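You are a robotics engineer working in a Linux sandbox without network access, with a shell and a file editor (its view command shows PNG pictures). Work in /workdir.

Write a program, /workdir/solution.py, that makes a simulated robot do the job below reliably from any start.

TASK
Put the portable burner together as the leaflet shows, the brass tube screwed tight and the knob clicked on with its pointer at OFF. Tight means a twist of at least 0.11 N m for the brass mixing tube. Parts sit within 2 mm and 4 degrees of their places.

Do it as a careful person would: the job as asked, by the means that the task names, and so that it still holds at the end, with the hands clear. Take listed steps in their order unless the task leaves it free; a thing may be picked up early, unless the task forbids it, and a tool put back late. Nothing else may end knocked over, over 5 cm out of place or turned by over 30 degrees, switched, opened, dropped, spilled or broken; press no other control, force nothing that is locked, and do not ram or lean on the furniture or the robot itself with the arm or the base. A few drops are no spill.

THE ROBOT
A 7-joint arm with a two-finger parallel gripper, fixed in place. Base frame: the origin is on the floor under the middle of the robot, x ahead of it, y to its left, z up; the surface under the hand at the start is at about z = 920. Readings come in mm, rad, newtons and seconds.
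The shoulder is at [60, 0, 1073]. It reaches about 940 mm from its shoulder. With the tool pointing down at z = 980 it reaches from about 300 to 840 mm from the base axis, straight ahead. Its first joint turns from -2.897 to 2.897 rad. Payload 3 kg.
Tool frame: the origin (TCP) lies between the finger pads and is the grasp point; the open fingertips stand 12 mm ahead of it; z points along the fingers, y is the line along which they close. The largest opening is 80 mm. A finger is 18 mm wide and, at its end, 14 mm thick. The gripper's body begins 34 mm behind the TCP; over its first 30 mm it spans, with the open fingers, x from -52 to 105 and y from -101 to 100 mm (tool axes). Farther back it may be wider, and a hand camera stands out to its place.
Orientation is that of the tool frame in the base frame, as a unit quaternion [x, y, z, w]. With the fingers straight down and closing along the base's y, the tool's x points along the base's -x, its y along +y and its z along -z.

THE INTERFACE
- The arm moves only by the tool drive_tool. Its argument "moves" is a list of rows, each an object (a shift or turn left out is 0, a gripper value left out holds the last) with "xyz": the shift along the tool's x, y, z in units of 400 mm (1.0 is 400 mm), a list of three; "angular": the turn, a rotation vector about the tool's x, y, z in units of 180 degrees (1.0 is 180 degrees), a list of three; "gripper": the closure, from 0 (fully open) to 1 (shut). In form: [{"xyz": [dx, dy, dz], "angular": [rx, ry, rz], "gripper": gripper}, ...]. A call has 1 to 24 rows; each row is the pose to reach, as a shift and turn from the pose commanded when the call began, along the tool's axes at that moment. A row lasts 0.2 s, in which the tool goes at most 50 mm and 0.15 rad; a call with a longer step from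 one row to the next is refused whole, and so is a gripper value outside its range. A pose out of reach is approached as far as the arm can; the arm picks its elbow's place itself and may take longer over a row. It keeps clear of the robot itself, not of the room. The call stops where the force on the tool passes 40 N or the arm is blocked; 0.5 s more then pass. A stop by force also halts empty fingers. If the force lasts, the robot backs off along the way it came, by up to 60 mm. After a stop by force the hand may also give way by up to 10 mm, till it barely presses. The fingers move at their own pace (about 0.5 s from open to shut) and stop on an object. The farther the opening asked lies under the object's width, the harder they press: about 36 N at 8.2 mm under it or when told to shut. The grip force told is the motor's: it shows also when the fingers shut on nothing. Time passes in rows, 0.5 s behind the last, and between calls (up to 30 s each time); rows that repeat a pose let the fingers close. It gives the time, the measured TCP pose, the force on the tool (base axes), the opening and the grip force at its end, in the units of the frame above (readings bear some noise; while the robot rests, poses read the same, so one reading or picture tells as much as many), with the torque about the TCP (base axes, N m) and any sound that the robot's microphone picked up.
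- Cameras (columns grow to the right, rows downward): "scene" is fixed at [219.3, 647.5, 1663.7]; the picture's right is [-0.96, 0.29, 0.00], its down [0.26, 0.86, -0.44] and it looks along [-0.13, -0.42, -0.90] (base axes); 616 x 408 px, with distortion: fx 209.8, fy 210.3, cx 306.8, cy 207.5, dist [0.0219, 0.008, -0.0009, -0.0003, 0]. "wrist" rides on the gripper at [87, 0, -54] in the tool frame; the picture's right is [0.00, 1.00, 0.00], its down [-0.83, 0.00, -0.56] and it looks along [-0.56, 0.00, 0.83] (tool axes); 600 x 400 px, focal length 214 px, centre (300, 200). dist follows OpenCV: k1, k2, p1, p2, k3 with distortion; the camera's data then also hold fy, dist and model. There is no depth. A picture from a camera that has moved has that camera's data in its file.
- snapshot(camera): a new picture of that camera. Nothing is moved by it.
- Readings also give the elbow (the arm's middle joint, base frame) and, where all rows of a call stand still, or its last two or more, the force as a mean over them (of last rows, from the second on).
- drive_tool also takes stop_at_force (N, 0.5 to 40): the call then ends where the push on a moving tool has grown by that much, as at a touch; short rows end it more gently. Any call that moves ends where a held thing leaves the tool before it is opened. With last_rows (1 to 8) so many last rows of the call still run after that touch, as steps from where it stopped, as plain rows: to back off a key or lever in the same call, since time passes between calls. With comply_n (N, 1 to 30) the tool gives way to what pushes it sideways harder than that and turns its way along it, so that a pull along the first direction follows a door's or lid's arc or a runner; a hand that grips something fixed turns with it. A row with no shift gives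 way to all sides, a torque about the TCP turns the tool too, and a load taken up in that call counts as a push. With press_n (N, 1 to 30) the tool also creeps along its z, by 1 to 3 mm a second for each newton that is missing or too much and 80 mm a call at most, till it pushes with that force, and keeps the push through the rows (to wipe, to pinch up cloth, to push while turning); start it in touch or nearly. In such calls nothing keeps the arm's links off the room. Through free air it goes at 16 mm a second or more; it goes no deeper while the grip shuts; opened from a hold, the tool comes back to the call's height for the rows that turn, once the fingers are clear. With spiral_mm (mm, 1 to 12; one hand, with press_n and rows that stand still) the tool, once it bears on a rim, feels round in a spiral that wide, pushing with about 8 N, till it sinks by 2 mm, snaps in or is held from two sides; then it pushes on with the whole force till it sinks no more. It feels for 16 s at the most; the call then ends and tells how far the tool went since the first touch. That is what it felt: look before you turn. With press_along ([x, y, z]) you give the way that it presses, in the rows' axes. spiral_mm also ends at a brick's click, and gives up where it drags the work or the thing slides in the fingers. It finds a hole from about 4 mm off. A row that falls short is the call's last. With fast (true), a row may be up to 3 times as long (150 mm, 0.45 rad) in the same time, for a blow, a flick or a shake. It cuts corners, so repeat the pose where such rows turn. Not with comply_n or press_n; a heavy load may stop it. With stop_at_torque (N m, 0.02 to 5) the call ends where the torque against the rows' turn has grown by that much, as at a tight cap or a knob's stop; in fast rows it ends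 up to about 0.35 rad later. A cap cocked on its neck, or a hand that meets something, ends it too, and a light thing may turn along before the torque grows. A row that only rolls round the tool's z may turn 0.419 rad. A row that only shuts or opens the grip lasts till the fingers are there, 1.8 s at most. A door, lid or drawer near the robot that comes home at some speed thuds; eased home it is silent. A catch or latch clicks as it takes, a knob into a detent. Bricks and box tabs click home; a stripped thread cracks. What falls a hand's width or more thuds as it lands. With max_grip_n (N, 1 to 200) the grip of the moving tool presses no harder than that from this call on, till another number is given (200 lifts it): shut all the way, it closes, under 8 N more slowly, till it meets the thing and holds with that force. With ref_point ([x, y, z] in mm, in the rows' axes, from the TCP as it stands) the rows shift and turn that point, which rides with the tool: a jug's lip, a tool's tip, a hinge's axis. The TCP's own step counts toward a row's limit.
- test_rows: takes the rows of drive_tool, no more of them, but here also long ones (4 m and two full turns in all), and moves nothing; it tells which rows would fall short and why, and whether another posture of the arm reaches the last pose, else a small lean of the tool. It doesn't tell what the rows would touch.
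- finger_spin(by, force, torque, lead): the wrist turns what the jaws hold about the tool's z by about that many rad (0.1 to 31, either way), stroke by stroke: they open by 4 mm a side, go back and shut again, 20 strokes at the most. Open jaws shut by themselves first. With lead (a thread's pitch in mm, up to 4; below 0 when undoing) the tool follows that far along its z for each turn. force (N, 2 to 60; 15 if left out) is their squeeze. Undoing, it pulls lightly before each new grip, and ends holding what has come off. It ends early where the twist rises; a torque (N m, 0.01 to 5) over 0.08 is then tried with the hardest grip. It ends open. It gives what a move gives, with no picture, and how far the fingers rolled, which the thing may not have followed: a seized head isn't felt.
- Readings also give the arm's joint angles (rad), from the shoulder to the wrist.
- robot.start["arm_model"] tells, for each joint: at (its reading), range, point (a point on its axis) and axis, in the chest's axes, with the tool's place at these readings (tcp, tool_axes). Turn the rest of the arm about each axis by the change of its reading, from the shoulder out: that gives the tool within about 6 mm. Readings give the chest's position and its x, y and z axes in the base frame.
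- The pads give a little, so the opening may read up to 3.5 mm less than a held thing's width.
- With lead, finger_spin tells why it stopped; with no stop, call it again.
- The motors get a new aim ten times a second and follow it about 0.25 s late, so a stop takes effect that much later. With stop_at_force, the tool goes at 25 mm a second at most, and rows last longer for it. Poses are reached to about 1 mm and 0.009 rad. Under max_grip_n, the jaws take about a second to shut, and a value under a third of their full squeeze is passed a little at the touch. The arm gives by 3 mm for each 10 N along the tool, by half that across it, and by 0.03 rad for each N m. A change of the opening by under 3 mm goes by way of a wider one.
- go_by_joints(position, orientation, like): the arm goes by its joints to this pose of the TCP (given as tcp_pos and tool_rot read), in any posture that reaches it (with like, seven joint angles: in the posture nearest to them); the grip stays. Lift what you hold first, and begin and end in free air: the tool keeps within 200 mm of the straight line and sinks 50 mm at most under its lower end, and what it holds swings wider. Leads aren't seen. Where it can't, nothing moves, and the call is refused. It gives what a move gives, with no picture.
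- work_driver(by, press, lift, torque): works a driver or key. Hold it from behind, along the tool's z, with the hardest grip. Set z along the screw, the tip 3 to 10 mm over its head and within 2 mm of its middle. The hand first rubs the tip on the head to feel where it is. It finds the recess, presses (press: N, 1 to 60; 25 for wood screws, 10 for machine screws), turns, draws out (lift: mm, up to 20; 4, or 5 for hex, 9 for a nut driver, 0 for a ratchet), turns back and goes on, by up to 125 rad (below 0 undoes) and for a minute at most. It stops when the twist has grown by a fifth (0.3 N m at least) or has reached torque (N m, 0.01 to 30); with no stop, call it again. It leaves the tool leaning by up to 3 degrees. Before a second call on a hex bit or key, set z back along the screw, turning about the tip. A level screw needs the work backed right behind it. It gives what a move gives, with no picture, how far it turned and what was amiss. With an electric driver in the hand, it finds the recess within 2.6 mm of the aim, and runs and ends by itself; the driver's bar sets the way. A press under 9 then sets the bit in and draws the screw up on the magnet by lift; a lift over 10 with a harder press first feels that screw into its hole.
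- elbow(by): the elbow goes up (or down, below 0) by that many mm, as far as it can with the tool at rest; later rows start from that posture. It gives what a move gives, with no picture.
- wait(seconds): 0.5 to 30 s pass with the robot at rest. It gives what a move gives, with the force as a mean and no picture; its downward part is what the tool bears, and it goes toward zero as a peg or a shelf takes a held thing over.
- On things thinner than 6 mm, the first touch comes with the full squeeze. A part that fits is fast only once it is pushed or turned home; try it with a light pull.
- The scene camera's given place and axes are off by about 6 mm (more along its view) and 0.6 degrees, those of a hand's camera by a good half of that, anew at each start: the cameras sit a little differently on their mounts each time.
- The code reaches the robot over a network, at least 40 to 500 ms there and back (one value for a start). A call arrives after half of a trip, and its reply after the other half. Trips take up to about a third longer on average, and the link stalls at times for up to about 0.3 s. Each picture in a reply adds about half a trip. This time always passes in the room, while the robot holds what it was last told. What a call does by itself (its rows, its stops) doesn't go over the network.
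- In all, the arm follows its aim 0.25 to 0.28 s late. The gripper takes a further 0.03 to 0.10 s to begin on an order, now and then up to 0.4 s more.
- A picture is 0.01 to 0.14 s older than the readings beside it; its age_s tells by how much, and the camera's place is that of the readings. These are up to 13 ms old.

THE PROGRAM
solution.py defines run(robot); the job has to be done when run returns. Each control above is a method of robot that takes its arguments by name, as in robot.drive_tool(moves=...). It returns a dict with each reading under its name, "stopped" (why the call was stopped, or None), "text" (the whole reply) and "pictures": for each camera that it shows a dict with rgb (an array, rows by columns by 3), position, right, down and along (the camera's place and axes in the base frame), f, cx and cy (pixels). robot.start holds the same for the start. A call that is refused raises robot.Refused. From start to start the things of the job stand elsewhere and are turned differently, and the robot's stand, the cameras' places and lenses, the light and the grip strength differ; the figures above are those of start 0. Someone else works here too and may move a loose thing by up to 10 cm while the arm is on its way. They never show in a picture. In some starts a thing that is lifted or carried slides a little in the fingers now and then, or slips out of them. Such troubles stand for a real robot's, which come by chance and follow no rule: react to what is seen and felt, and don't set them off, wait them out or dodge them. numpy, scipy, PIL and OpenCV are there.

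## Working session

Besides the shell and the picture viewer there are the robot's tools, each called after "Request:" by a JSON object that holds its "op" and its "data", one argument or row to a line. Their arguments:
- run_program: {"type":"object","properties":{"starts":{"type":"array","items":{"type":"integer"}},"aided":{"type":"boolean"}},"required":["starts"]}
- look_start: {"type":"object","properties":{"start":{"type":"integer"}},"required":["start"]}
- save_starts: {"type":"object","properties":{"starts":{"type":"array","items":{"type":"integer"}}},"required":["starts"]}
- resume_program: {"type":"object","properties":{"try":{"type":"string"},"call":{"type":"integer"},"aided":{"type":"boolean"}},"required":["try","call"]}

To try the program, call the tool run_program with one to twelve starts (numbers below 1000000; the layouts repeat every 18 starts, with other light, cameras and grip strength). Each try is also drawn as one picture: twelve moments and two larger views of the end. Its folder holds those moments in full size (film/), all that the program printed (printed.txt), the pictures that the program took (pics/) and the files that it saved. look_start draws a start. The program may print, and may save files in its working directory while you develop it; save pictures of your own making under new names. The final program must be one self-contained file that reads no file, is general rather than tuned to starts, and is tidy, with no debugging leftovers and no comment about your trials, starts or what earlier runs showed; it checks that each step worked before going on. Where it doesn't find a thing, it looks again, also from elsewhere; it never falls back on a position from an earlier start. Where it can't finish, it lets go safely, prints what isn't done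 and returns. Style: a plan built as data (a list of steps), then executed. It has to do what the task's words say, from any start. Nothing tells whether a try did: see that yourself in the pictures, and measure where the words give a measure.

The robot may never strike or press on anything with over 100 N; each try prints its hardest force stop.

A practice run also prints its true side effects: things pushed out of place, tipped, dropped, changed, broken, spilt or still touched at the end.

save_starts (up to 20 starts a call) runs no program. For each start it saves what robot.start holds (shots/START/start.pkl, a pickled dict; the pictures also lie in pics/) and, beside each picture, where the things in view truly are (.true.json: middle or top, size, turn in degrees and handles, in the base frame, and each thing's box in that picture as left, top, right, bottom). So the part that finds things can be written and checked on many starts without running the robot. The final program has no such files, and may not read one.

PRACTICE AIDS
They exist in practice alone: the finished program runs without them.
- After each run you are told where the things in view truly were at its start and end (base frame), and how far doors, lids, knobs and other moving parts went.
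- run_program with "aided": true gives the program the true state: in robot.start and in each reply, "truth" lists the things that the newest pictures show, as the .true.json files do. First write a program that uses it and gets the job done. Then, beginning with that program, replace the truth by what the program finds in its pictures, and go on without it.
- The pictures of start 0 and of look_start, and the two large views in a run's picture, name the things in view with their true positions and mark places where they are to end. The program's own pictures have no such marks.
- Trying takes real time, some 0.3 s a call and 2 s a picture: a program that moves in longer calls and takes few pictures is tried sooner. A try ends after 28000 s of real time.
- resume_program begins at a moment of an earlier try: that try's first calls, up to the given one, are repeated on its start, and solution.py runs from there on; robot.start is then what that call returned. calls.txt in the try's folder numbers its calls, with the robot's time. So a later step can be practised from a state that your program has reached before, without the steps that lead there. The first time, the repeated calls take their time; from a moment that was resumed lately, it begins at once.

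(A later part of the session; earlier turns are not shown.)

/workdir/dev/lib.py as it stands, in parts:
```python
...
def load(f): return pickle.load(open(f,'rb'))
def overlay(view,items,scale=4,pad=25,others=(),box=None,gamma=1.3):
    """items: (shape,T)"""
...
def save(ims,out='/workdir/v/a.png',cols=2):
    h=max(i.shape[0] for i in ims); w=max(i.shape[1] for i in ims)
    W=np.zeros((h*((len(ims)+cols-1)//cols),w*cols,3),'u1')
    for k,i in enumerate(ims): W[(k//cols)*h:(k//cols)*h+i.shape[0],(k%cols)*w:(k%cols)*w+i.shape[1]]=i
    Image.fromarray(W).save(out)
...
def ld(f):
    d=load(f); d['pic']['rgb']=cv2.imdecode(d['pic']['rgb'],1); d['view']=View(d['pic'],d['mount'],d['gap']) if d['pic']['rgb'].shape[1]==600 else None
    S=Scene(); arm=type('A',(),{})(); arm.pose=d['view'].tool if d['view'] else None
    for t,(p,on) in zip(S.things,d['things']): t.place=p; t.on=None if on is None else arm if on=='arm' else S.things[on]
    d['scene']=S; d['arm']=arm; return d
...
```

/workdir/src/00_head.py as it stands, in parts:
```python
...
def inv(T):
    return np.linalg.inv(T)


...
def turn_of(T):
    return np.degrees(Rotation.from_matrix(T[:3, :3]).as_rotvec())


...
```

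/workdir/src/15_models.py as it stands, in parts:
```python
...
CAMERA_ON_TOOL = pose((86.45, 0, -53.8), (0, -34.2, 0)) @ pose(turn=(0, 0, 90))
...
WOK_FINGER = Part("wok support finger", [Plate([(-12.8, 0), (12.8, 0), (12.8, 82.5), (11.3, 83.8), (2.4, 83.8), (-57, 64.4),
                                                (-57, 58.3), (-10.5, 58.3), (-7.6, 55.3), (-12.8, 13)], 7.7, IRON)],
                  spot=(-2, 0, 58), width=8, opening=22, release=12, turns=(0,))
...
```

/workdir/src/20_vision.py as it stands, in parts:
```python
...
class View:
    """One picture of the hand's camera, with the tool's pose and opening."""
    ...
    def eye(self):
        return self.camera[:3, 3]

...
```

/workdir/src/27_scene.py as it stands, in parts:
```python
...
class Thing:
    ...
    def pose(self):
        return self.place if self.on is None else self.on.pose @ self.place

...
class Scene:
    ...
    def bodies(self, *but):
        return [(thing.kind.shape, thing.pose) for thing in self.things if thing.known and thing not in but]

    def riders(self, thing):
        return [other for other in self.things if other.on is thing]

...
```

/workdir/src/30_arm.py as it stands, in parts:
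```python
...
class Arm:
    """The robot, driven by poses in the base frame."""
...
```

```bash
cd /workdir; cat > dev/l.sh <<'E'
#!/bin/bash
# l.sh RUN FROM_REGEX N
grep -v "settle<\|travel<" /workdir/runs/$1/log.txt | sed 's/the force on the tool changed.*/force/; s/drive_ //; s/ q3=[-0-9.]*//; s/look look</look /; s/ TRUE-me/ T/; s/ tilt 0//; s/stop_at_force/saf/; s/the tool went since the first touch/went/' | tr -s ' ' | sed -n "/$2/,\$p" | head -${3:-40} | cut -c1-${4:-170}
E
chmod +x dev/l.sh; dev/l.sh 017_start11 "===== drip" 24; echo; dev/l.sh 017_start2 "===== drip" 400 | grep "miss\|went" | head -12; dev/l.sh 017_start10 "===== drip" 400 | grep "miss\|went" | head -12; echo; dev/l.sh 017_start6 "saf': 4" 14
```

```text
===== drip ring
 41 look approach
 judge drip ring [431.6 254.6] moved 0.7 sure 0.83 T [-0.6 -0.6 0. ] yaw 0
 judge large burner crown [489.6 402.4] moved 0.8 sure 0.81 T [-0.6 -0.4 0. ] yaw 94
 grasp cost 5.6 lean 0 wrist 38
 42 189.9 pick_up<fit_part n7 p=[359.2 266.6 976.3] F=[ 0. 0.2 -1. ] gap=16.3 
 43 look pick_up
 judge drip ring [432.3 254.2] moved 0.7 sure 0.56 T [-1.3 -0.2 0. ] yaw 0
 44 193.0 pick_up<fit_part n5 p=[359.4 266.9 958.4] F=[ 0.2 -1.1 0.1] gap=16.3 
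 45 195.1 pick_up<fit_part n7 {'saf': 6} p=[359.9 267.1 937.7] F=[-0.5 0.2 0.5] gap=16.3 
 46 196.2 open_to<pick_up n1 p=[360. 267.1 937.6] F=[0.3 0.3 0.1] gap=1.7 
 47 198.2 pick_up<fit_part n6 p=[360.8 267.7 957.7] F=[-0.2 0.4 -1.2] gap=1.7 
 51 look bring_over
 hold [ -0.8 -73.5 17.9] lean [ 0.3 -0.7] fit 0.79/138/1 true [ -0.6 -73.6 20.4] T [-0. -0.2 -2.5] yaw -169 tilt 1
 judge case [519.9 0.5] moved 0.4 sure 0.85 T [ 1.1 -0.5 0. ] yaw -0
 52 207.6 set_down<fit_part n6 {'saf': 4} p=[ 467.2 52.2 1012.2] F=[ 0.2 0. -0.6] gap=1.7 
 53 209.7 set_down<fit_part n14 {'saf': 4} p=[ 467.9 51.2 1003.4] F=[ 0.4 -0.6 0.2] gap=1.7 stopped in row 7: force
 54 look set_down
 hold [ -0.8 -73.5 17.9] lean [ 0.3 -0.7] fit 0.80/105/1 true [ -1. -73.9 19.2] T [ 0.4 -0.2 -1.3] yaw -169
 miss [ 0.7 -0.3 8.3] turn [ 0.1 0.1 -0. ]
 55 227.5 press<set_down n3 {'press_n': 6, 'spiral_mm': 3} p=[ 467.2 50.4 1003.2] F=[-8.5 -5.6 8.4] gap=1.7 went: [-0.9, -1.1, -0.1]
 56 look set_down
 hold [ 0.2 -73.4 18.3] lean [-0.3 -0.8] fit 0.82/103/1 true [ 0.4 -73.8 20.5] T [ 0.2 -0.4 -2.2] yaw -169 tilt 1
 miss [ 0.9 -0. 7.2] turn [0.1 0.9 2. ]

 miss [ 1.2 -1. 10.3] turn [-0. 0.4 -0.2]
 55 241.9 press<set_down n3 {'press_n': 6, 'spiral_mm': 3} p=[ 465.2 96.2 1003.2] F=[0.2 0.6 0.5] gap=1.6 went: [-1.1, 0.2, -2.5] | stopped in row 3: it sank and bears ag
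 miss [-0.5 -1.4 6.5] turn [ 0.7 0.6 -1. ]
 miss [0. 0.3 7.9] turn [0. 0.1 0.3]
 67 265.3 press<set_down n3 {'press_n': 6, 'spiral_mm': 3} p=[ 463.9 96.3 1003.2] F=[ 1. -0.9 -0.1] gap=1.6 went: [-0.9, 0.1, 0.0] | stopped in row 3: it sank and bears a
 miss [-0. 1.4 7.5] turn [0.3 0.1 1.5]
 miss [0.3 0. 8.3] turn [-0.1 0.1 0.4]
 79 300.1 press<set_down n3 {'press_n': 6, 'spiral_mm': 3} p=[ 461.6 92. 1003.3] F=[0.9 1.3 4.7] gap=1.6 went: [-3.8, -4.5, -0.1]
 miss [-0.6 -0.2 7.8] turn [ 0.5 -0.1 4.1]
 miss [-0.6 0.6 1. ] turn [ 0. -0. -0.2]
 miss [-0.6 0.6 1. ] turn [ 0. -0. -0.2]
 miss [-0.3 1.1 9.5] turn [-0.1 -0.2 0.3]
 miss [0.4 0.1 8.5] turn [-0.2 0.1 -0. ]
 61 255.1 press<set_down n3 {'press_n': 6, 'spiral_mm': 3} p=[ 374.8 401.4 1003.3] F=[-2.5 -7.1 8.8] gap=1.6 went: [-1.1, -2.1, 0.0]
 miss [-0.6 -0.6 8.1] turn [-0.1 0.3 0.9]
 miss [-0.3 0.9 8.1] turn [0.1 0.2 0.3]
 71 273.1 press<set_down n3 {'press_n': 6, 'spiral_mm': 3} p=[ 375.9 401.8 1003.5] F=[0.5 1.2 0.4] gap=1.6 went: [0.7, -1.4, 0.1] | stopped in row 3: it sank and bears ag
 miss [ 0.3 -1.3 8.2] turn [ 0.4 0.3 -0.1]
 miss [-0.1 1. 8.6] turn [ 0. -0.1 0.3]
 81 303.7 press<set_down n3 {'press_n': 6, 'spiral_mm': 3} p=[ 376.3 404.6 1003.4] F=[-9.9 -5.7 7. ] gap=1.8 went: [1.0, 1.0, -0.3]
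 miss [0.4 0.5 6.8] turn [-1.1 0.8 0.1]
 miss [0.6 0.8 0.7] turn [ 0.1 0.1 -0. ]
 miss [0.6 0.8 0.7] turn [ 0.1 0.1 -0. ]
 miss [ 0. -0.5 6.5] turn [-0.7 0.7 0. ]

 26 94.2 set_down<fit_part n6 {'saf': 4} p=[ 599. 42.3 1024.7] F=[-0.8 -0.4 -0.6] gap=21.5 
 27 97.1 set_down<fit_part n14 {'saf': 4} p=[ 599.3 42.3 1011.1] F=[ 0.3 -0.2 0.4] gap=21.4 stopped in row 10: force
 28 look set_down
 hold [ 2.3 0. 24.7] lean [-10.3 0. ] fit 0.92/38/1 true [ 3.6 -0.4 24.9] T [-0.7 -1.1 -0.5] yaw 81
 miss [0.5 0.4 4.5] turn [-0. 0.2 -0.4]
 miss [0.5 0.4 4.5] turn [-0. 0.2 -0.4]
 29 99.3 open_to<let_go n1 p=[ 598.7 41.7 1011. ] F=[ 0. 0.1 -0.6] gap=31.2 
 30 101.5 screw_tight<fit_part n6 p=[ 599.7 43.5 1011.2] F=[ 0.9 -0.2 0.7] gap=31.2 
 31 160.7 finger screw_tight<fit_part n0 {'by': 22, 'force': 20, 'torque': 0.16, 'lead': 1.0} p=[ 599.7 43.4 1007.9] F=[-0.8 -0.1 -0.6] gap=34.1 fingers rolled: 18.151 | 
 32 180.8 finger screw_tight<fit_part n0 {'by': 22, 'force': 20, 'torque': 0.16, 'lead': 1.0} p=[ 599.8 43.6 1007.9] F=[ 0.3 0.2 -0.1] gap=33.0 fingers rolled: 0.384 | st
SETBACK ('it is stuck high on its thread',)
 33 183.8 recover<carry_out n8 {'saf': 10} p=[ 600. 43.6 1048.1] F=[-0.2 0.4 0.6] gap=33.0 
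 35 look approach
 judge case [600.1 43.7] moved 0.1 sure 0.96 T [ 0.9 -0.4 0. ] yaw 0
```

```bash
cd /workdir; grep -h "finger " runs/017_start*/log.txt | grep rolled | sed 's/.*p=/p=/' | cut -c1-220; dev/l.sh 017_start8 "===== brass" 900 | grep -v "judge.*sure 0\.[5-9]\|pick_up<" | grep -B7 -A9 "left the tool.*one$" | cut -c1-190 | head -80
```

```text
p=33.9 q3=0.6 fingers rolled: 18.169 | strokes: 8 | stopped: the twist at the wrist rose to the torque asked for
p=33.9 q3=0.2 fingers rolled: 18.151 | strokes: 7
p=32.8 q3=0.4 fingers rolled: 0.541 | strokes: 2 | stopped: the twist at the wrist rose to the torque asked for
p=34.6 q3=0.2 fingers rolled: 18.326 | strokes: 7
p=34.1 q3=0.0 fingers rolled: 0.384 | strokes: 2 | stopped: the twist at the wrist rose to the torque asked for
p=34.2 q3=0.2 fingers rolled: 18.326 | strokes: 7
p=34.2 q3=0.0 fingers rolled: 0.367 | strokes: 2 | stopped: the twist at the wrist rose to the torque asked for
p=34.1 q3=-0.0 fingers rolled: 18.151 | strokes: 7
p=33.0 q3=0.0 fingers rolled: 0.384 | strokes: 2 | stopped: the twist at the wrist rose to the torque asked for
p=34.2 q3=0.0 fingers rolled: 18.151 | strokes: 7
p=33.2 q3=0.1 fingers rolled: 0.541 | strokes: 2 | stopped: the twist at the wrist rose to the torque asked for
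```

```bash
cd /workdir; for s in 1 8; do grep -E "SEATED|went since|SETBACK" runs/017_start$s/log.txt | sed 's/.*press<.*went since the first touch/  spiral/' | tr -s ' ' | cut -c1-140; done; grep -h "MOVED" runs/017_start{2,6,10,11,1}/log.txt | grep -v "1[0-9][0-9][0-9]\.0\]\|9[89][0-9]\.0\]" | tr -s ' '| cut -c1-140 | head
```

```text
 spiral: [0.0, 0.8, -4.4] | stopped in row 3: it sank and bears again, or is held from two sides; the commanded pose is now the measured o
 SEATED brass mixing tube [-0. -0.7 -0.2] r[-0.5 0.2 0. ] share 0.86/83 TRUE-me [-0.5 0.7 0. ] yaw 25 tilt 0 cpu 70
 SEATED drip ring [-0.1 -0.5 0.7] r[-0. 0.1 -0. ] share 0.82/136 TRUE-me [-0.3 -0.3 0. ] yaw -150 tilt 0 cpu 79
 SEATED large burner crown [0.3 0.4 0.6] r[-0.3 -0.1 -0. ] share 0.85/343 TRUE-me [-0.4 0.5 0. ] yaw -23 tilt 0 cpu 86
 SEATED cap ring [-0. 0. 0.] r[-0.1 -0.2 0. ] share 0.65/34 TRUE-me [-0.7 0.8 0. ] yaw -92 tilt 0 cpu 92
 SEATED small burner crown [ 0.2 -0.1 0. ] r[ 0. -0. -0.] share 0.54/70 TRUE-me [-0.6 -0. 0. ] yaw 98 tilt 0 cpu 96
 SEATED small burner cap [-0.1 -0.5 -0. ] r[ 0. -0. 0.] share 1.00/15 TRUE-me [ 0.3 -0.7 0. ] yaw -116 tilt 0 cpu 101
 spiral: [1.2, 0.1, -0.1]
 SEATED wok support finger [-0. -0.6 0. ] r[ 0.2 -0. 0.4] share 0.34/35 TRUE-me [0.3 0.7 0. ] yaw -0 tilt 0 cpu 107
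 SEATED wok support finger [ 0.5 -0.2 -0. ] r[0.1 0.1 0.2] share 1.00/40 TRUE-me [-0.2 0.3 0. ] yaw -0 tilt 0 cpu 110
 spiral: [-2.1, 3.9, 0.1] | stopped in row 3: it sank and bears again, or is held from two sides; the commanded pose is now the measured o
 SEATED wok support finger [0.4 0.1 0.1] r[-0. 0.2 0.6] share 0.98/41 TRUE-me [0.3 0.2 0. ] yaw 1 tilt 0 cpu 114
 spiral: [-2.4, -2.1, 0.2] | stopped in row 3: it sank and bears again, or is held from two sides; the commanded pose is now the measured o
 SEATED wok support finger [ 0.1 0.2 -0. ] r[-0.1 0. 0.3] share 1.00/14 TRUE-me [0.1 0.5 0. ] yaw 1 tilt 0 cpu 118
 SEATED gas knob [-1.3 0.1 -0. ] r[ 0.1 -0.1 -0.3] share 0.85/101 TRUE-me [-0.2 0.2 0. ] yaw 1 tilt 0 cpu 125
SETBACK ('stopped in row 6: the held thing left the tool; the commanded pose is now the measured one',)
 SEATED brass mixing tube [-0.1 1.3 -0. ] r[0.3 0. 0. ] share 0.68/82 TRUE-me [-0.3 0.1 0. ] yaw -128 tilt 0 cpu 76
SETBACK ('stopped in row 6: the held thing left the tool; the commanded pose is now the measured one',)
SETBACK ('it is not where it was',)
 spiral: [-2.3, -4.4, -7.4] | stopped in row 3: it sank and bears again, or is held from two sides; the commanded pose is now the measured o
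 SEATED drip ring [-0.5 0.3 0.6] r[-0.2 0.3 -0. ] share 0.73/141 TRUE-me [-1. -0.1 0. ] yaw -165 tilt 0 cpu 108
 SEATED large burner crown [0.2 0.8 0.7] r[-0.6 -0.3 0. ] share 0.85/338 TRUE-me [-0. 0.9 0. ] yaw -78 tilt 0 cpu 114
SETBACK ('stopped in row 1: the held thing left the tool; the commanded pose is now the measured one',)
 SEATED cap ring [ 0.2 -0. -0. ] r[ 0. 0. -0.] share 0.26/23 TRUE-me [-1.1 0.1 0. ] yaw -175 tilt 0 cpu 131
 SEATED small burner crown [ 0.3 -0.5 0. ] r[ 0.1 -0. -0. ] share 0.73/52 TRUE-me [-1. -1. 0.] yaw 117 tilt 0 cpu 134
 SEATED small burner cap [-1.7 0.5 -0.1] r[-0. -0.1 -0. ] share 1.00/15 TRUE-me [-2.1 -0.9 0. ] yaw -163 tilt 0 cpu 138
 SEATED wok support finger [-0. 0.7 0. ] r[-0.2 -0. -0.4] share 0.32/34 TRUE-me [-0.3 -0.4 0. ] yaw 1 tilt 0 cpu 143
 SEATED wok support finger [ 0.2 0. -0. ] r[-0. 0. 0.] share 1.00/41 TRUE-me [0.3 0.2 0. ] yaw -0 tilt 0 cpu 149
 spiral: [-2.2, 0.9, -12.4] | stopped in row 3: it sank and bears again, or is held from two sides; the commanded pose is now the measured o
 SEATED wok support finger [ 0.6 0.2 -0. ] r[-0.1 0.2 0. ] share 0.95/42 TRUE-me [-0.3 0.2 0. ] yaw -0 tilt 0 cpu 153
 spiral: [0.2, -0.6, -12.4] | stopped in row 3: it sank and bears again, or is held from two sides; the commanded pose is now the measured o
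 SEATED wok support finger [ 0.1 0.1 -0. ] r[-0.1 0. 0.6] share 1.00/16 TRUE-me [ 0.3 -0. 0. ] yaw -0 tilt 0 cpu 157
 SEATED gas knob [-0.6 -0.1 -0.1] r[ 0.1 -0. -0.2] share 0.85/105 TRUE-me [-0.7 0.2 0. ] yaw -0 tilt 0 cpu 165
 MOVED brass mixing tube [574.0, 172.0, 934.0] -> [543.0, 248.0, 934.0] yaw 26.0 13.0 tilt 0
```

```bash
cd /workdir; tr -s ' ' < runs/017_start8/log.txt | sed 's/drive_ //; s/ q3=[-0-9.]*//; s/; the commanded.*//' | grep -v "judge.*sure 0\.[5-9]" | grep -B3 -A9 "^SETBACK.*left the tool" | cut -c1-170
```

```text
 22 86.0 settle<pick_up n2 p=[ 513.1 -167.9 945.6] F=[-0.3 -0.2 0. ] gap=37.8 
 23 87.4 open_to<pick_up n1 p=[ 513.1 -167.9 945.5] F=[ 0.1 0.6 -0.2] gap=21.0 
 24 90.0 pick_up<fit_part n6 p=[ 512. -168. 964.8] F=[ 0.9 -1.2 0. ] gap=0.0 stopped in row 6: the held thing left the tool
SETBACK ('stopped in row 6: the held thing left the tool
 25 look look<recover
 26 93.7 recover<carry_out n7 {'stop_at_force': 10} p=[ 511.3 -167.6 1004.3] F=[ 0. -0.4 0.8] gap=0.0 
 27 96.4 travel<looks_at n4 p=[ 512. -168.4 1040.1] F=[-0.7 -0.4 0.1] gap=0.0 
 28 99.2 travel<looks_at n9 p=[ 507.2 -126.8 1191.8] F=[-0.2 0.5 0.1] gap=0.0 
 29 look look<looks_at
 search brass mixing tube True [ 511.3 -167.7] TRUE-me [ 0.7 -0.3 0. ] yaw -113 tilt 0
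 30 106.8 travel<approach n9 p=[ 510.2 -168.9 1109.1] F=[ 0. 0.9 -0.5] gap=37.9 
 31 look look<approach
 judge small burner cap [ 472. -338.8] moved 0.5 sure 1.0 TRUE-me [0. 0.8 0. ] yaw -178 tilt 0
--
 64 250.8 open_to<pick_up n1 p=[424.3 296. 937.6] F=[0. 0.9 0. ] gap=2.0 
 65 253.0 pick_up<fit_part n6 p=[424. 296.1 957.4] F=[-0.1 -0.2 -1.2] gap=2.0 
 66 256.2 travel<bring_over n6 p=[ 420.9 294.4 1064.4] F=[-0.8 -0.8 0.3] gap=0.0 stopped in row 6: the held thing left the tool
SETBACK ('stopped in row 6: the held thing left the tool
 67 look look<recover
 MOVED drip ring [495.0, 278.0, 928.0] -> [492.0, 274.0, 928.0] yaw -90.0 -92.0 tilt 0
 68 259.8 recover<carry_out n7 {'stop_at_force': 10} p=[ 421.8 294.8 1104.6] F=[ 0. -0.6 0.1] gap=0.0 
 69 263.5 travel<looks_at n9 p=[ 492.1 236.3 1189.2] F=[-0.4 -0.5 0.9] gap=0.0 
 70 look look<looks_at
 search drip ring True [492.7 274.1] TRUE-me [-0.7 -0.1 0. ] yaw -92 tilt 0
 71 274.2 travel<approach n10 p=[ 418.4 286.6 1111.4] F=[ 0. 1. -0.1] gap=16.1 
 72 look look<approach
 grasp cost 5.6 lean 0 wrist 41
--
147 446.5 pick_up<fit_part n6 p=[503.6 570.8 960. ] F=[-0.6 -0.6 -3.2] gap=21.1 
148 449.7 travel<bring_over n5 p=[ 504.1 570.3 1040. ] F=[ 1. 0.5 -0.6] gap=0.1 heard: thud
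149 450.9 travel<bring_over n17 p=[ 504.4 570. 1039.9] F=[ 0.5 -0.3 0.4] gap=0.1 stopped in row 1: the held thing left the tool
SETBACK ('stopped in row 1: the held thing left the tool
150 look look<recover
151 454.5 recover<carry_out n7 {'stop_at_force': 10} p=[ 503.7 569.9 1079.6] F=[-0.1 -0.2 -0.6] gap=0.1 
152 458.2 travel<looks_at n8 p=[ 467.9 490.2 1189.3] F=[-0.2 0.1 0.6] gap=0.1 
153 look look<looks_at
 search cap ring True [465.6 570.2] TRUE-me [-0.6 -0.2 0. ] yaw 92 tilt 0
154 468.0 travel<approach n8 p=[ 504.3 570.1 1109.8] F=[ 0.6 0. -0.1] gap=36.0 
155 look look<approach
 grasp cost 5.0 lean 0 wrist 38
156 471.4 pick_up<fit_part n7 p=[502.9 568.9 980.4] F=[ 0.2 -0.1 -0.3] gap=36.0 
```

View /workdir/runs/017_start8/film.png

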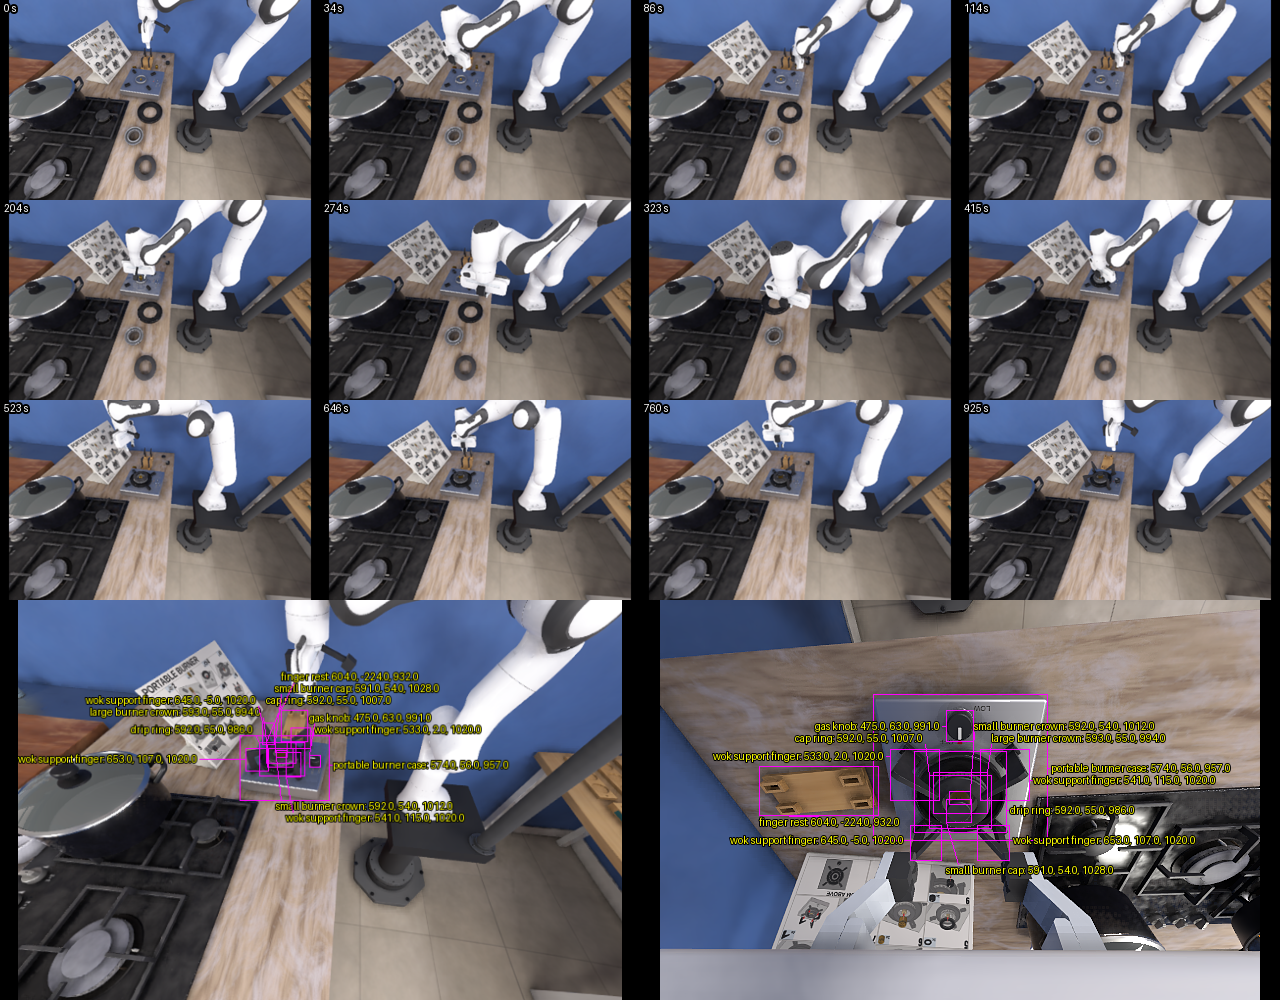

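```bash
cd /workdir; dev/l.sh 017_start1 "===== wok" 400 | grep -A7 "look bring_over" | grep -v "^--\|look \|judge case" | cut -c1-150 | head -44; cat > /tmp/t.py <<'E'
exec(open('/workdir/dev/lib.py').read())
def drives(run):
    f=open(f'/workdir/runs/{run}/drives.pkl','rb'); out=[]
    while True:
        try: out.append(pickle.load(f))
        except EOFError: return out
def P(r):
    T=pose(r['tcp_pos']); T[:3,:3]=Rotation.from_quat(r['tool_rot']).as_matrix(); return T
D=drives('017_start1'); C=None; k=0
for name,a,r in D[100:150]:
    M=P(r)
    if name!='drive_tool' or C is None or r['stopped'] or 'press_n' in a: C=M; print('reset',name,r['stopped'] and r['stopped'][:20]); continue
    m=a['moves'][-1]; C=C@pose(np.array(m['xyz'])*400,np.array(m['angular'])*180)
    print(f"{np.linalg.norm(m['xyz'])*400:6.1f} {np.linalg.norm(m['angular'])*180:5.1f}",(M-C)[:3,3].round(1),turn_of(M@inv(C)).round(1),'saf' if 'stop_at_force' in a else '')
E
python3 /tmp/t.py
```

```text
 hold [ 1.5 -0. 69.9] lean [0.1 0. ] fit 1.00/2/1 true [ 1.5 -0.3 70. ] T [ 0.3 -0.2 -0.1] yaw 0
157 403.9 set_down<fit_part n6 {'saf': 4} p=[ 385. -36. 1065.] F=[-0.8 0.1 -1.8] gap=8.0 
158 405.8 set_down<fit_part n14 {'saf': 4} p=[ 385.4 -36. 1060.5] F=[-0.4 0.2 -1.4] gap=8.0 stopped in row 6: force
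 hold [14.8 0.2 72.7] lean [-8. -0.1] fit 0.67/6/18 true [ 2. -0.5 70.4] T [9.7 8.3 2.3] yaw 0
 miss [-9.1 -8.9 9.7] turn [-5.4 6. 0.2]
 hold [-2.2 0. 70.5] lean [-0.2 0. ] fit 0.83/36/1 true [-2.3 -0.1 71. ] T [-0. 0.2 -0.5] yaw -1
189 475.3 set_down<fit_part n6 {'saf': 4} p=[ 389.2 105.4 1065.8] F=[ 0.2 0.5 -2. ] gap=7.7 
190 478.5 set_down<fit_part n14 {'saf': 4} p=[ 389.6 105. 1048.6] F=[0.8 0.7 0.3] gap=7.7 stopped in row 12: force
 hold [-2.2 0. 70.5] lean [-0.2 0. ] fit 0.75/24/1 true [-2. -0.2 70.8] T [ 0.3 0. -0.3] yaw -1
 miss [-0.5 -0.7 0.3] turn [0.1 0.4 0. ]
 hold [-1.5 0. 70.7] lean [-0.1 0. ] fit 0.97/40/1 true [-1.6 0.5 70.7] T [ 0.5 0.3 -0. ] yaw 0
215 519.7 set_down<fit_part n6 {'saf': 4} p=[ 526.3 -40.7 1065.2] F=[-0.1 0.6 -1.9] gap=7.7 
216 521.6 set_down<fit_part n14 {'saf': 4} p=[ 526.1 -40.2 1060.2] F=[-0.1 1.1 -1.4] gap=7.7 stopped in row 6: force
 hold [-1.5 0. 70.7] lean [-0.1 0. ] fit 0.97/30/1 true [-2.2 -0.1 71.3] T [ 0.4 -0.6 -0.5] yaw 0
 miss [-0.1 -0.2 11.5] turn [0.1 0.1 0.3]
 hold [-2.6 0. 70.1] lean [0.2 0. ] fit 1.00/24/1 true [-3.3 0.4 70.3] T [ 0.2 0.8 -0.2] yaw -0
247 584.1 set_down<fit_part n6 {'saf': 4} p=[ 530.2 101.8 1065.5] F=[ 1.2 -0.5 -1.4] gap=7.5 
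248 586.0 set_down<fit_part n14 {'saf': 4} p=[ 530.1 101.7 1060.4] F=[ 0. 0.7 -0.7] gap=7.5 stopped in row 6: force
 hold [-2.6 0. 70.1] lean [0.2 0. ] fit 1.00/17/1 true [-2.9 -0.1 70.1] T [0.3 0.1 0. ] yaw -1
 miss [ 0.1 0. 12. ] turn [0.1 0.1 0.2]
 hold [ 1.3 0. 23.7] lean [-5.3 0. ] fit 0.77/60/1 true [ 2.6 -0.1 23.7] T [-1.3 -0.1 -0.1] yaw 1
278 640.9 set_down<fit_part n6 {'saf': 4} p=[ 339.3 36.4 1020.3] F=[ 0.2 -0.1 -0.6] gap=35.3 
279 643.8 set_down<fit_part n14 {'saf': 4} p=[ 339.5 36.8 1003.9] F=[-0.5 -0.9 -2. ] gap=35.3 heard: snap | stopped in row 11: force
 hold [ 1.8 0.3 25.9] lean [-7.1 -0. ] fit 0.81/62/1 true [ 1.9 0.7 23.8] T [-0.3 0.4 2.1] yaw 1
 miss [ 0.1 -0.2 -2.1] turn [-0.1 1.7 0.1]
reset drive_tool None
 356.6  46.9 [-0.3  0.5 -0.4] [ 0.  -0.2  0.2] 
  67.7   0.2 [ 0.1  0.4 -0.5] [ 0.2 -0.1 -0.2] 
  19.9   0.4 [ 0.5  0.3 -0.3] [ 0.5 -0.2 -0.2] 
  20.0   0.2 [ 0.3 -0.3 -0.6] [-0.  -0.3 -0.2] saf
   0.3   0.1 [ 0.4 -0.6 -0.6] [-0.1 -0.3 -0.2] 
   0.3   0.1 [-0.  -0.4 -0.7] [ 0.   0.  -0.2] 
   0.0   0.0 [ 0.2 -0.4 -0.6] [-0.1 -0.  -0.2] 
  20.0   0.0 [ 0.2  0.  -0.2] [-0.1 -0.  -0.2] 
  92.9   0.1 [-0.8 -0.5 -0.1] [-0.  -0.1 -0.2] 
 322.8  46.6 [-1.   0.  -0.4] [ 0.2 -0.1  0. ] 
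  33.3   0.2 [-0.3  0.5 -0.4] [ 0.3 -0.2  0.1] 
  17.0   0.1 [-0.   0.  -0.3] [ 0.4 -0.2  0.1] saf
reset drive_tool stopped in row 6: th
reset drive_tool None
reset drive_tool stopped in row 4: th
reset drive_tool stopped in row 2: th
reset drive_tool stopped in row 2: th
reset drive_tool stopped in row 3: th
reset drive_tool stopped in row 2: th
reset drive_tool stopped in row 2: th
   0.0   0.0 [-0.1  0.1  0. ] [ 0.   0.  -0.1] 
  34.0   0.0 [ 1.5 -1.3 -0.6] [-0.9 -0.6 -0.1] 
  33.3   0.6 [ 1.5 -0.8 -0.1] [-0.6 -0.8  0.5] 
 295.2 133.4 [ 2.  -1.3  4.8] [-0.7 -0.4  0.3] 
   7.3   0.4 [ 2.1 -0.7  5. ] [-1.1 -0.4  0.1] 
  68.1   0.1 [ 2.7 -1.7  4.6] [-0.8 -0.6  0. ] 
  19.7   0.2 [ 3.4 -2.2  5.2] [-0.6 -0.8  0.4] 
  20.2   0.2 [ 3.1 -2.   5.3] [-0.9 -0.5  0.5] saf
   0.0   0.0 [ 3.  -2.   5.4] [-0.9 -0.5  0.5] 
  20.0   0.0 [ 3.4 -2.2  5. ] [-0.9 -0.5  0.5] 
 142.7   0.1 [ 1.4 -0.7  4.5] [-0.9 -0.6  0.4] 
 365.5 170.2 [ 0.3  0.5 -1.6] [-0.8 -0.4 -0. ] 
  62.8  33.3 [-0.3 -0.2 -2.7] [-0.7 -0.7  0.1] 
  82.5   0.2 [ 1.6 -0.7 -2.4] [-1.  -0.8  0.1] 
  17.2   0.2 [ 1.1 -1.  -2.2] [-1.2 -0.7  0.2] saf
reset drive_tool stopped in row 12: t
   2.6   0.0 [-0.3 -0.7 -0.4] [-0.1  0.   0. ] saf
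reset drive_tool stopped in row 5: th
   2.6   0.0 [ 0.1  0.1 -0.4] [ 0. -0.  0.] saf
reset drive_tool stopped in row 5: th
   0.0   0.0 [ 0. -0.  0.] [ 0. -0.  0.] 
  34.0   0.0 [-0.4 -0.1  0.4] [0. 0. 0.] 
  32.4   0.1 [-1.2  0.2  0.2] [-0.1 -0.  -0. ] 
 312.4  43.2 [0.2 0.4 0.6] [ 0.3 -0.3  0. ] 
   5.2   0.3 [ 0.1 -0.2  0.4] [-0.  -0.3  0. ] 
  68.0   0.1 [-0.6  0.9 -0.3] [-0.1 -0.3  0. ] 
  19.5   0.6 [0.7 0.6 0.6] [ 0.1 -0.3 -0.1] 
  20.3   0.1 [0.4 1.  0.8] [ 0.1 -0.2 -0.1] saf
   0.0   0.0 [0.4 1.  0.9] [ 0.1 -0.2 -0.1] 
```

```bash
cd /workdir; ls runs/017_start1 | grep -E "snap_(15|18|21|24)" | tr '\n' ' '; python3 - <<'E'
exec(open('/workdir/dev/lib.py').read())
ims=[]
for f in sorted(glob.glob('/workdir/runs/017_start1/snap*bring*')):
    d=ld(f); S=d['scene']; t=S.riders(d['arm'])[0]
    if t.kind is WOK_FINGER and len(ims)<9 and t not in [] :
        n=int(f.split('snap_')[1][:3])
        if n in (156,188,214,246): ims.append(overlay(d['view'],[(t.kind.shape,t.pose)],scale=1.5,others=S.bodies(t),box=(130,60,470,400),gamma=1.8))
save(ims)
E
```

```text
snap_156_look-bring_over.pkl snap_159_look-set_down.pkl snap_188_look-bring_over.pkl snap_214_look-bring_over.pkl snap_217_look-set_down.pkl snap_219_look-set_down.pkl snap_246_look-bring_over.pkl snap_249_look-set_down.pkl 
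```

View /workdir/v/a.png

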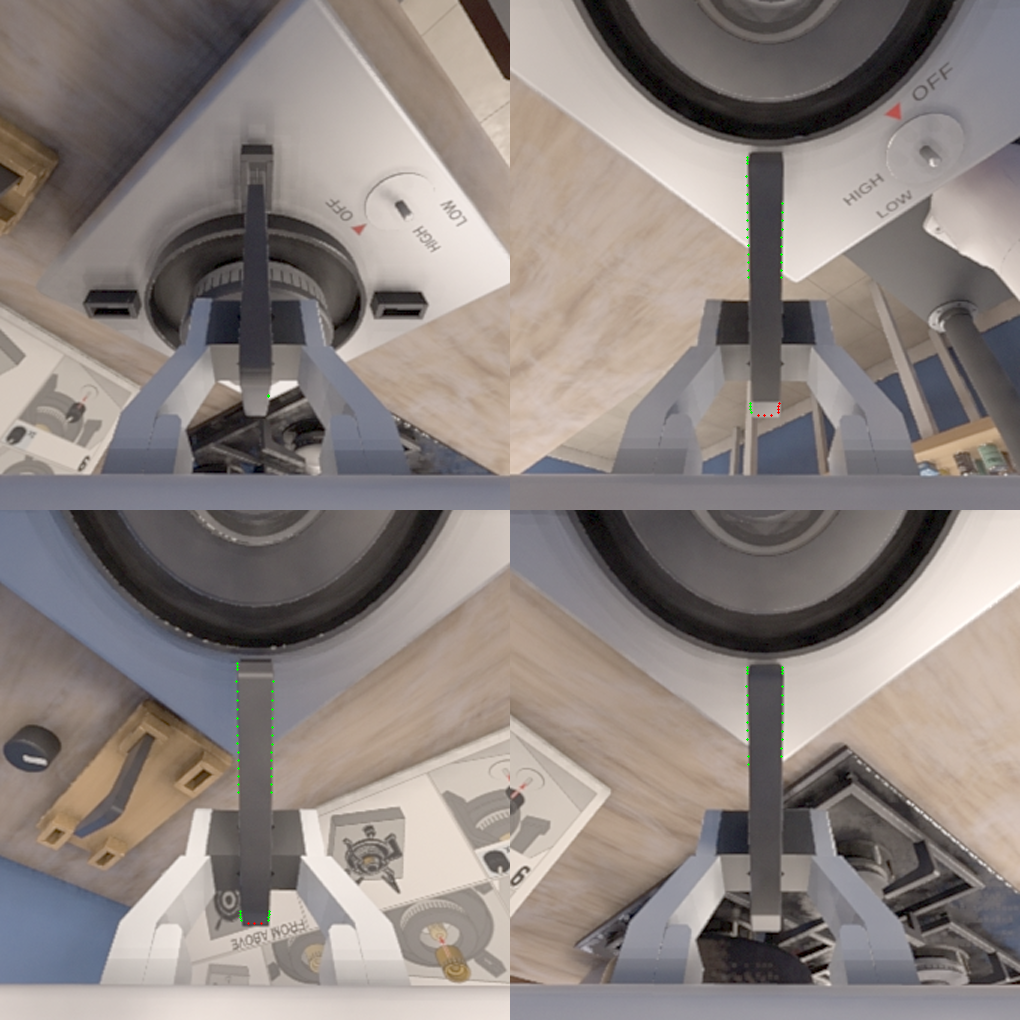

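```bash
cd /workdir; dev/l.sh 017_start8 "===== brass" 900 | grep "=====\|hold\|miss\|SETB" | cut -c1-125 | uniq | awk '/miss/{if(m++>1)next} /=====/{m=0} {print}' | head -70
```

```text
===== brass mixing tube
SETBACK ('stopped in row 6: the held thing left the tool; the commanded pose is now the measured one',)
 hold [ 2.1 0.1 23.3] lean [-10.4 0. ] fit 0.97/35/1 true [ 4.4 0.5 22.2] T [-2. -1.5 0.6] yaw -134
 hold [ 2.1 0.1 23.3] lean [-10.4 0. ] fit 1.00/37/1 true [ 4.5 0.1 22. ] T [-1.8 -1.8 0.8] yaw -133
 miss [1.6 2. 3.2] turn [-0. 0.1 -0.1]
===== drip ring
SETBACK ('stopped in row 6: the held thing left the tool; the commanded pose is now the measured one',)
SETBACK ('it is not where it was',)
 hold [ 2.8 -73.5 15.7] lean [ 0.4 -0.6] fit 0.85/143/1 true [ 2.9 -73.5 17.9] T [-0. -0.1 -2.3] yaw -169 tilt 1
 hold [ 2.8 -73.5 15.7] lean [ 0.4 -0.6] fit 0.75/99/1 true [ 3. -73.6 16.7] T [-0. -0.2 -1.1] yaw -168 tilt 1
 miss [1. 1.1 8.1] turn [-0.2 0. -0.1]
 hold [ 2.8 -73.5 15.7] lean [ 0.4 -0.6] fit 0.73/90/1 true [ 3.5 -73.4 16.4] T [-0.5 -0.5 -0.7] yaw -169
 miss [1.4 0.5 0.7] turn [ 0.4 -0.4 3.2]
===== large burner crown
 hold [ 1.5 -37. 22.8] lean [0.2 0.3] fit 0.78/251/1 true [ 2.2 -37.4 23.7] T [-0. -0.8 -0.9] yaw -78
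 hold [ 1.5 -37. 22.8] lean [0.2 0.3] fit 0.79/268/1 true [ 1.6 -37. 23.3] T [-0. -0.1 -0.4] yaw -78
 miss [1. 1. 0.4] turn [-0. -0.3 -0.1]
 miss [0.9 0.5 0.4] turn [-0. -0.3 -0.1]
===== cap ring
SETBACK ('stopped in row 1: the held thing left the tool; the commanded pose is now the measured one',)
 hold [-0.1 38.2 18.8] lean [0.1 0. ] fit 0.95/77/1 true [ 1.8 38.3 20.5] T [-1.5 -1.2 -1.7] yaw -176 tilt 1
 hold [ 0.9 38.2 18.9] lean [-0.2 -0.1] fit 0.81/32/1 true [ 1.3 38.2 19.2] T [-0.3 -0.3 -0.2] yaw -176
 miss [1.1 0.4 0.2] turn [0.1 0.1 0.1]
 miss [ 0.8 -0.6 0.4] turn [0.1 0.1 0.1]
===== small burner crown
 hold [-5.5 0.1 30.1] lean [14.5 -0.1] fit 0.80/35/1 true [-3.4 -0. 30.1] T [-1.3 -1.6 0.5] yaw 117
 hold [-7.9 0.4 31.1] lean [16.1 -0.2] fit 0.95/39/1 true [-4.2 0.3 30.2] T [-2.2 -2.5 1.8] yaw 117
 miss [ 2.3 1.5 -1.8] turn [ 1.1 -1. 0.3]
 miss [1.4 1.8 0.7] turn [ 1.1 -1. 0.2]
===== small burner cap
 hold [-0.4 0. 18.6] lean [-0.1 0. ] fit 0.67/9/1 true [ 1.7 0.1 16. ] T [-1.5 -1.4 2.6] yaw -164 tilt 1
 hold [-0.3 0.1 16.8] lean [ 2.3 -0. ] fit 1.00/25/1 true [ 2. 0.1 16.2] T [-1.5 -1.7 0.6] yaw -164 tilt 1
 miss [ 1.4 0.7 -0.6] turn [ 1.9 -1.3 0.3]
 miss [ 0.2 1.4 -0.5] turn [ 1.9 -1.4 0.3]
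===== wok support finger
 hold [ 1.4 -0. 70.4] lean [0.2 0. ] fit 1.00/5/1 true [ 4. 0. 68.2] T [-2. -1.7 2.2] yaw -0
 hold [ 1.4 -0. 70.4] lean [0.2 0. ] fit 0.50/10/18 true [ 3.8 -0.1 68. ] T [-1.7 -1.6 2.3] yaw 0
 miss [ 1.4 1.2 -2.3] turn [-0.1 0.2 0.3]
 miss [ 1.4 1.2 -2.1] turn [ 0.3 -0.2 0.3]
===== wok support finger
 hold [-1.7 0. 69.8] lean [0.1 0. ] fit 1.00/26/1 true [-0.6 0.1 67.1] T [ 0.7 -0.9 2.7] yaw 0
 hold [-1.7 0. 69.8] lean [0.1 0. ] fit 1.00/8/1 true [-0.6 0.6 67.5] T [ 0.4 -1.3 2.3] yaw 0
 miss [-1.4 0.3 -2.3] turn [0.2 0.2 0.2]
 miss [-0.6 0.7 -0. ] turn [0.2 0.2 0.1]
===== wok support finger
 hold [ 0.7 -0. 68.1] lean [-1.8 0.1] fit 0.88/25/1 true [ 0.2 -0.1 67.1] T [ 0.3 -0.4 1.1] yaw -0
 hold [ 0.7 -0. 68.1] lean [-1.8 0.1] fit 0.83/24/1 true [ 1.3 -0.4 68.3] T [-0.7 0.2 -0.2] yaw -0 tilt 1
 miss [ 1.4 -2. 11.2] turn [-0.1 0.3 0. ]
 hold [ 0.7 -0. 68.1] lean [-1.8 0.1] fit 1.00/13/1 true [ 1.3 -0.9 67.6] T [-1. -0.2 0.5] yaw -0 tilt 1
 miss [-0.3 0.3 -1.5] turn [ 1. -0.2 -0. ]
===== wok support finger
 hold [-0.5 -0. 69.3] lean [-0.2 0. ] fit 1.00/21/1 true [ 0.3 -0.2 67.4] T [-0.6 -0.7 1.9] yaw -0
 hold [-0.5 -0. 69.3] lean [-0.2 0. ] fit 1.00/14/1 true [-0.4 -0.1 67.4] T [-0.1 -0.1 1.9] yaw -0
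 miss [ 0.4 2.1 10.1] turn [-0.1 -0. 0.1]
 hold [-0.5 -0. 69.3] lean [-0.2 0. ] fit 1.00/6/1 true [ 0.2 -0.5 66.7] T [-0.2 -0.8 2.6] yaw -0
 miss [ 0.5 1.8 -2.6] turn [0. 0.2 0.1]
===== gas knob
 hold [ 0.4 0. 24. ] lean [-5. 0.] fit 0.97/58/1 true [ 2.6 -0.2 21.6] T [-2.5 -0. 2.1] yaw -1
 hold [ 0.4 0. 24. ] lean [-5. 0.] fit 1.00/56/1 true [ 2.6 -0.4 20.9] T [-2.5 -0.2 2.8] yaw -1
 miss [2.8 0.4 9.2] turn [0. 0. 0.3]
 hold [ 0.4 0. 24. ] lean [-5. 0.] fit 0.74/57/1 true [ 2.7 0.1 21.4] T [-2.5 0.3 2.4] yaw -1
 miss [ 1.8 -0.1 -2.4] turn [ 0.1 -0.1 0.2]
```

```bash
cd /workdir; cat > /tmp/t.py <<'E'
exec(open('/workdir/dev/lib.py').read())
np.set_printoptions(precision=2)
for s in (0,1,6,8,11,12):
    st=load(f'/workdir/shots/{s}/start.pkl'); a=Arm(type('R',(),{'start':st})()); v=View(st['pictures']['wrist'],np.eye(4),80); M=inv(a.pose)@v.given
    print(s,M[:3,3],turn_of(inv(CAMERA_ON_TOOL)@M),v.focal)
for s in (20,26):
    for f in sorted(glob.glob(f'/workdir/runs/01[34]_start{s}/snap*')):
        d=load(f); v=View(d['pic'],np.eye(4),80); M=inv(d['at'])@v.given; print(s,M[:3,3],turn_of(inv(CAMERA_ON_TOOL)@M))
E
python3 /tmp/t.py
```

```text
0 [ 86.    0.1 -53.7] [ 0.1  -0.01  0.1 ] 214.2
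1 [ 86.1  -0.3 -53.8] [0.06 0.05 0.01] 214.2
6 [ 86.4   0.4 -53.8] [0.02 0.03 0.08] 214.2
8 [ 84.9   0.2 -51.3] [ 0.1   0.02 -0.02] 214.2
11 [ 86.6   0.3 -53.8] [-0.01  0.02 -0.02] 214.2
12 [ 86.4   0.3 -53.9] [-0.04 -0.07 -0.06] 214.2
20 [ 86.4  -0.2 -53.9] [-0.01 -0.06  0.02]
20 [ 86.72  -0.3  -53.73] [-0.06 -0.    0.02]
20 [ 86.71  -0.27 -53.82] [-0.01 -0.06  0.03]
20 [ 86.36  -0.2  -53.84] [-0.05 -0.15  0.05]
20 [ 86.51   0.22 -53.5 ] [-0.11 -0.02  0.03]
20 [ 86.07   0.24 -54.22] [ 0.04 -0.09  0.03]
20 [ 86.82  -0.46 -53.43] [-0.05 -0.07  0.07]
20 [ 87.     0.62 -53.74] [-0.06 -0.04  0.15]
26 [ 86.    0.  -53.7] [-0.1   0.07 -0.03]
26 [ 86.13  -0.19 -54.01] [-0.1   0.19 -0.05]
26 [ 85.93   0.49 -54.27] [-0.02  0.   -0.05]
26 [ 86.13   0.38 -53.79] [-0.13  0.   -0.03]
26 [ 86.29  -0.05 -54.14] [-0.02  0.19  0.06]
26 [ 86.71   0.6  -53.91] [0.09 0.08 0.02]
26 [ 86.47  -0.51 -53.96] [-0.08  0.02 -0.03]
26 [ 86.92  -0.02 -53.97] [ 0.08 -0.1  -0.05]
```

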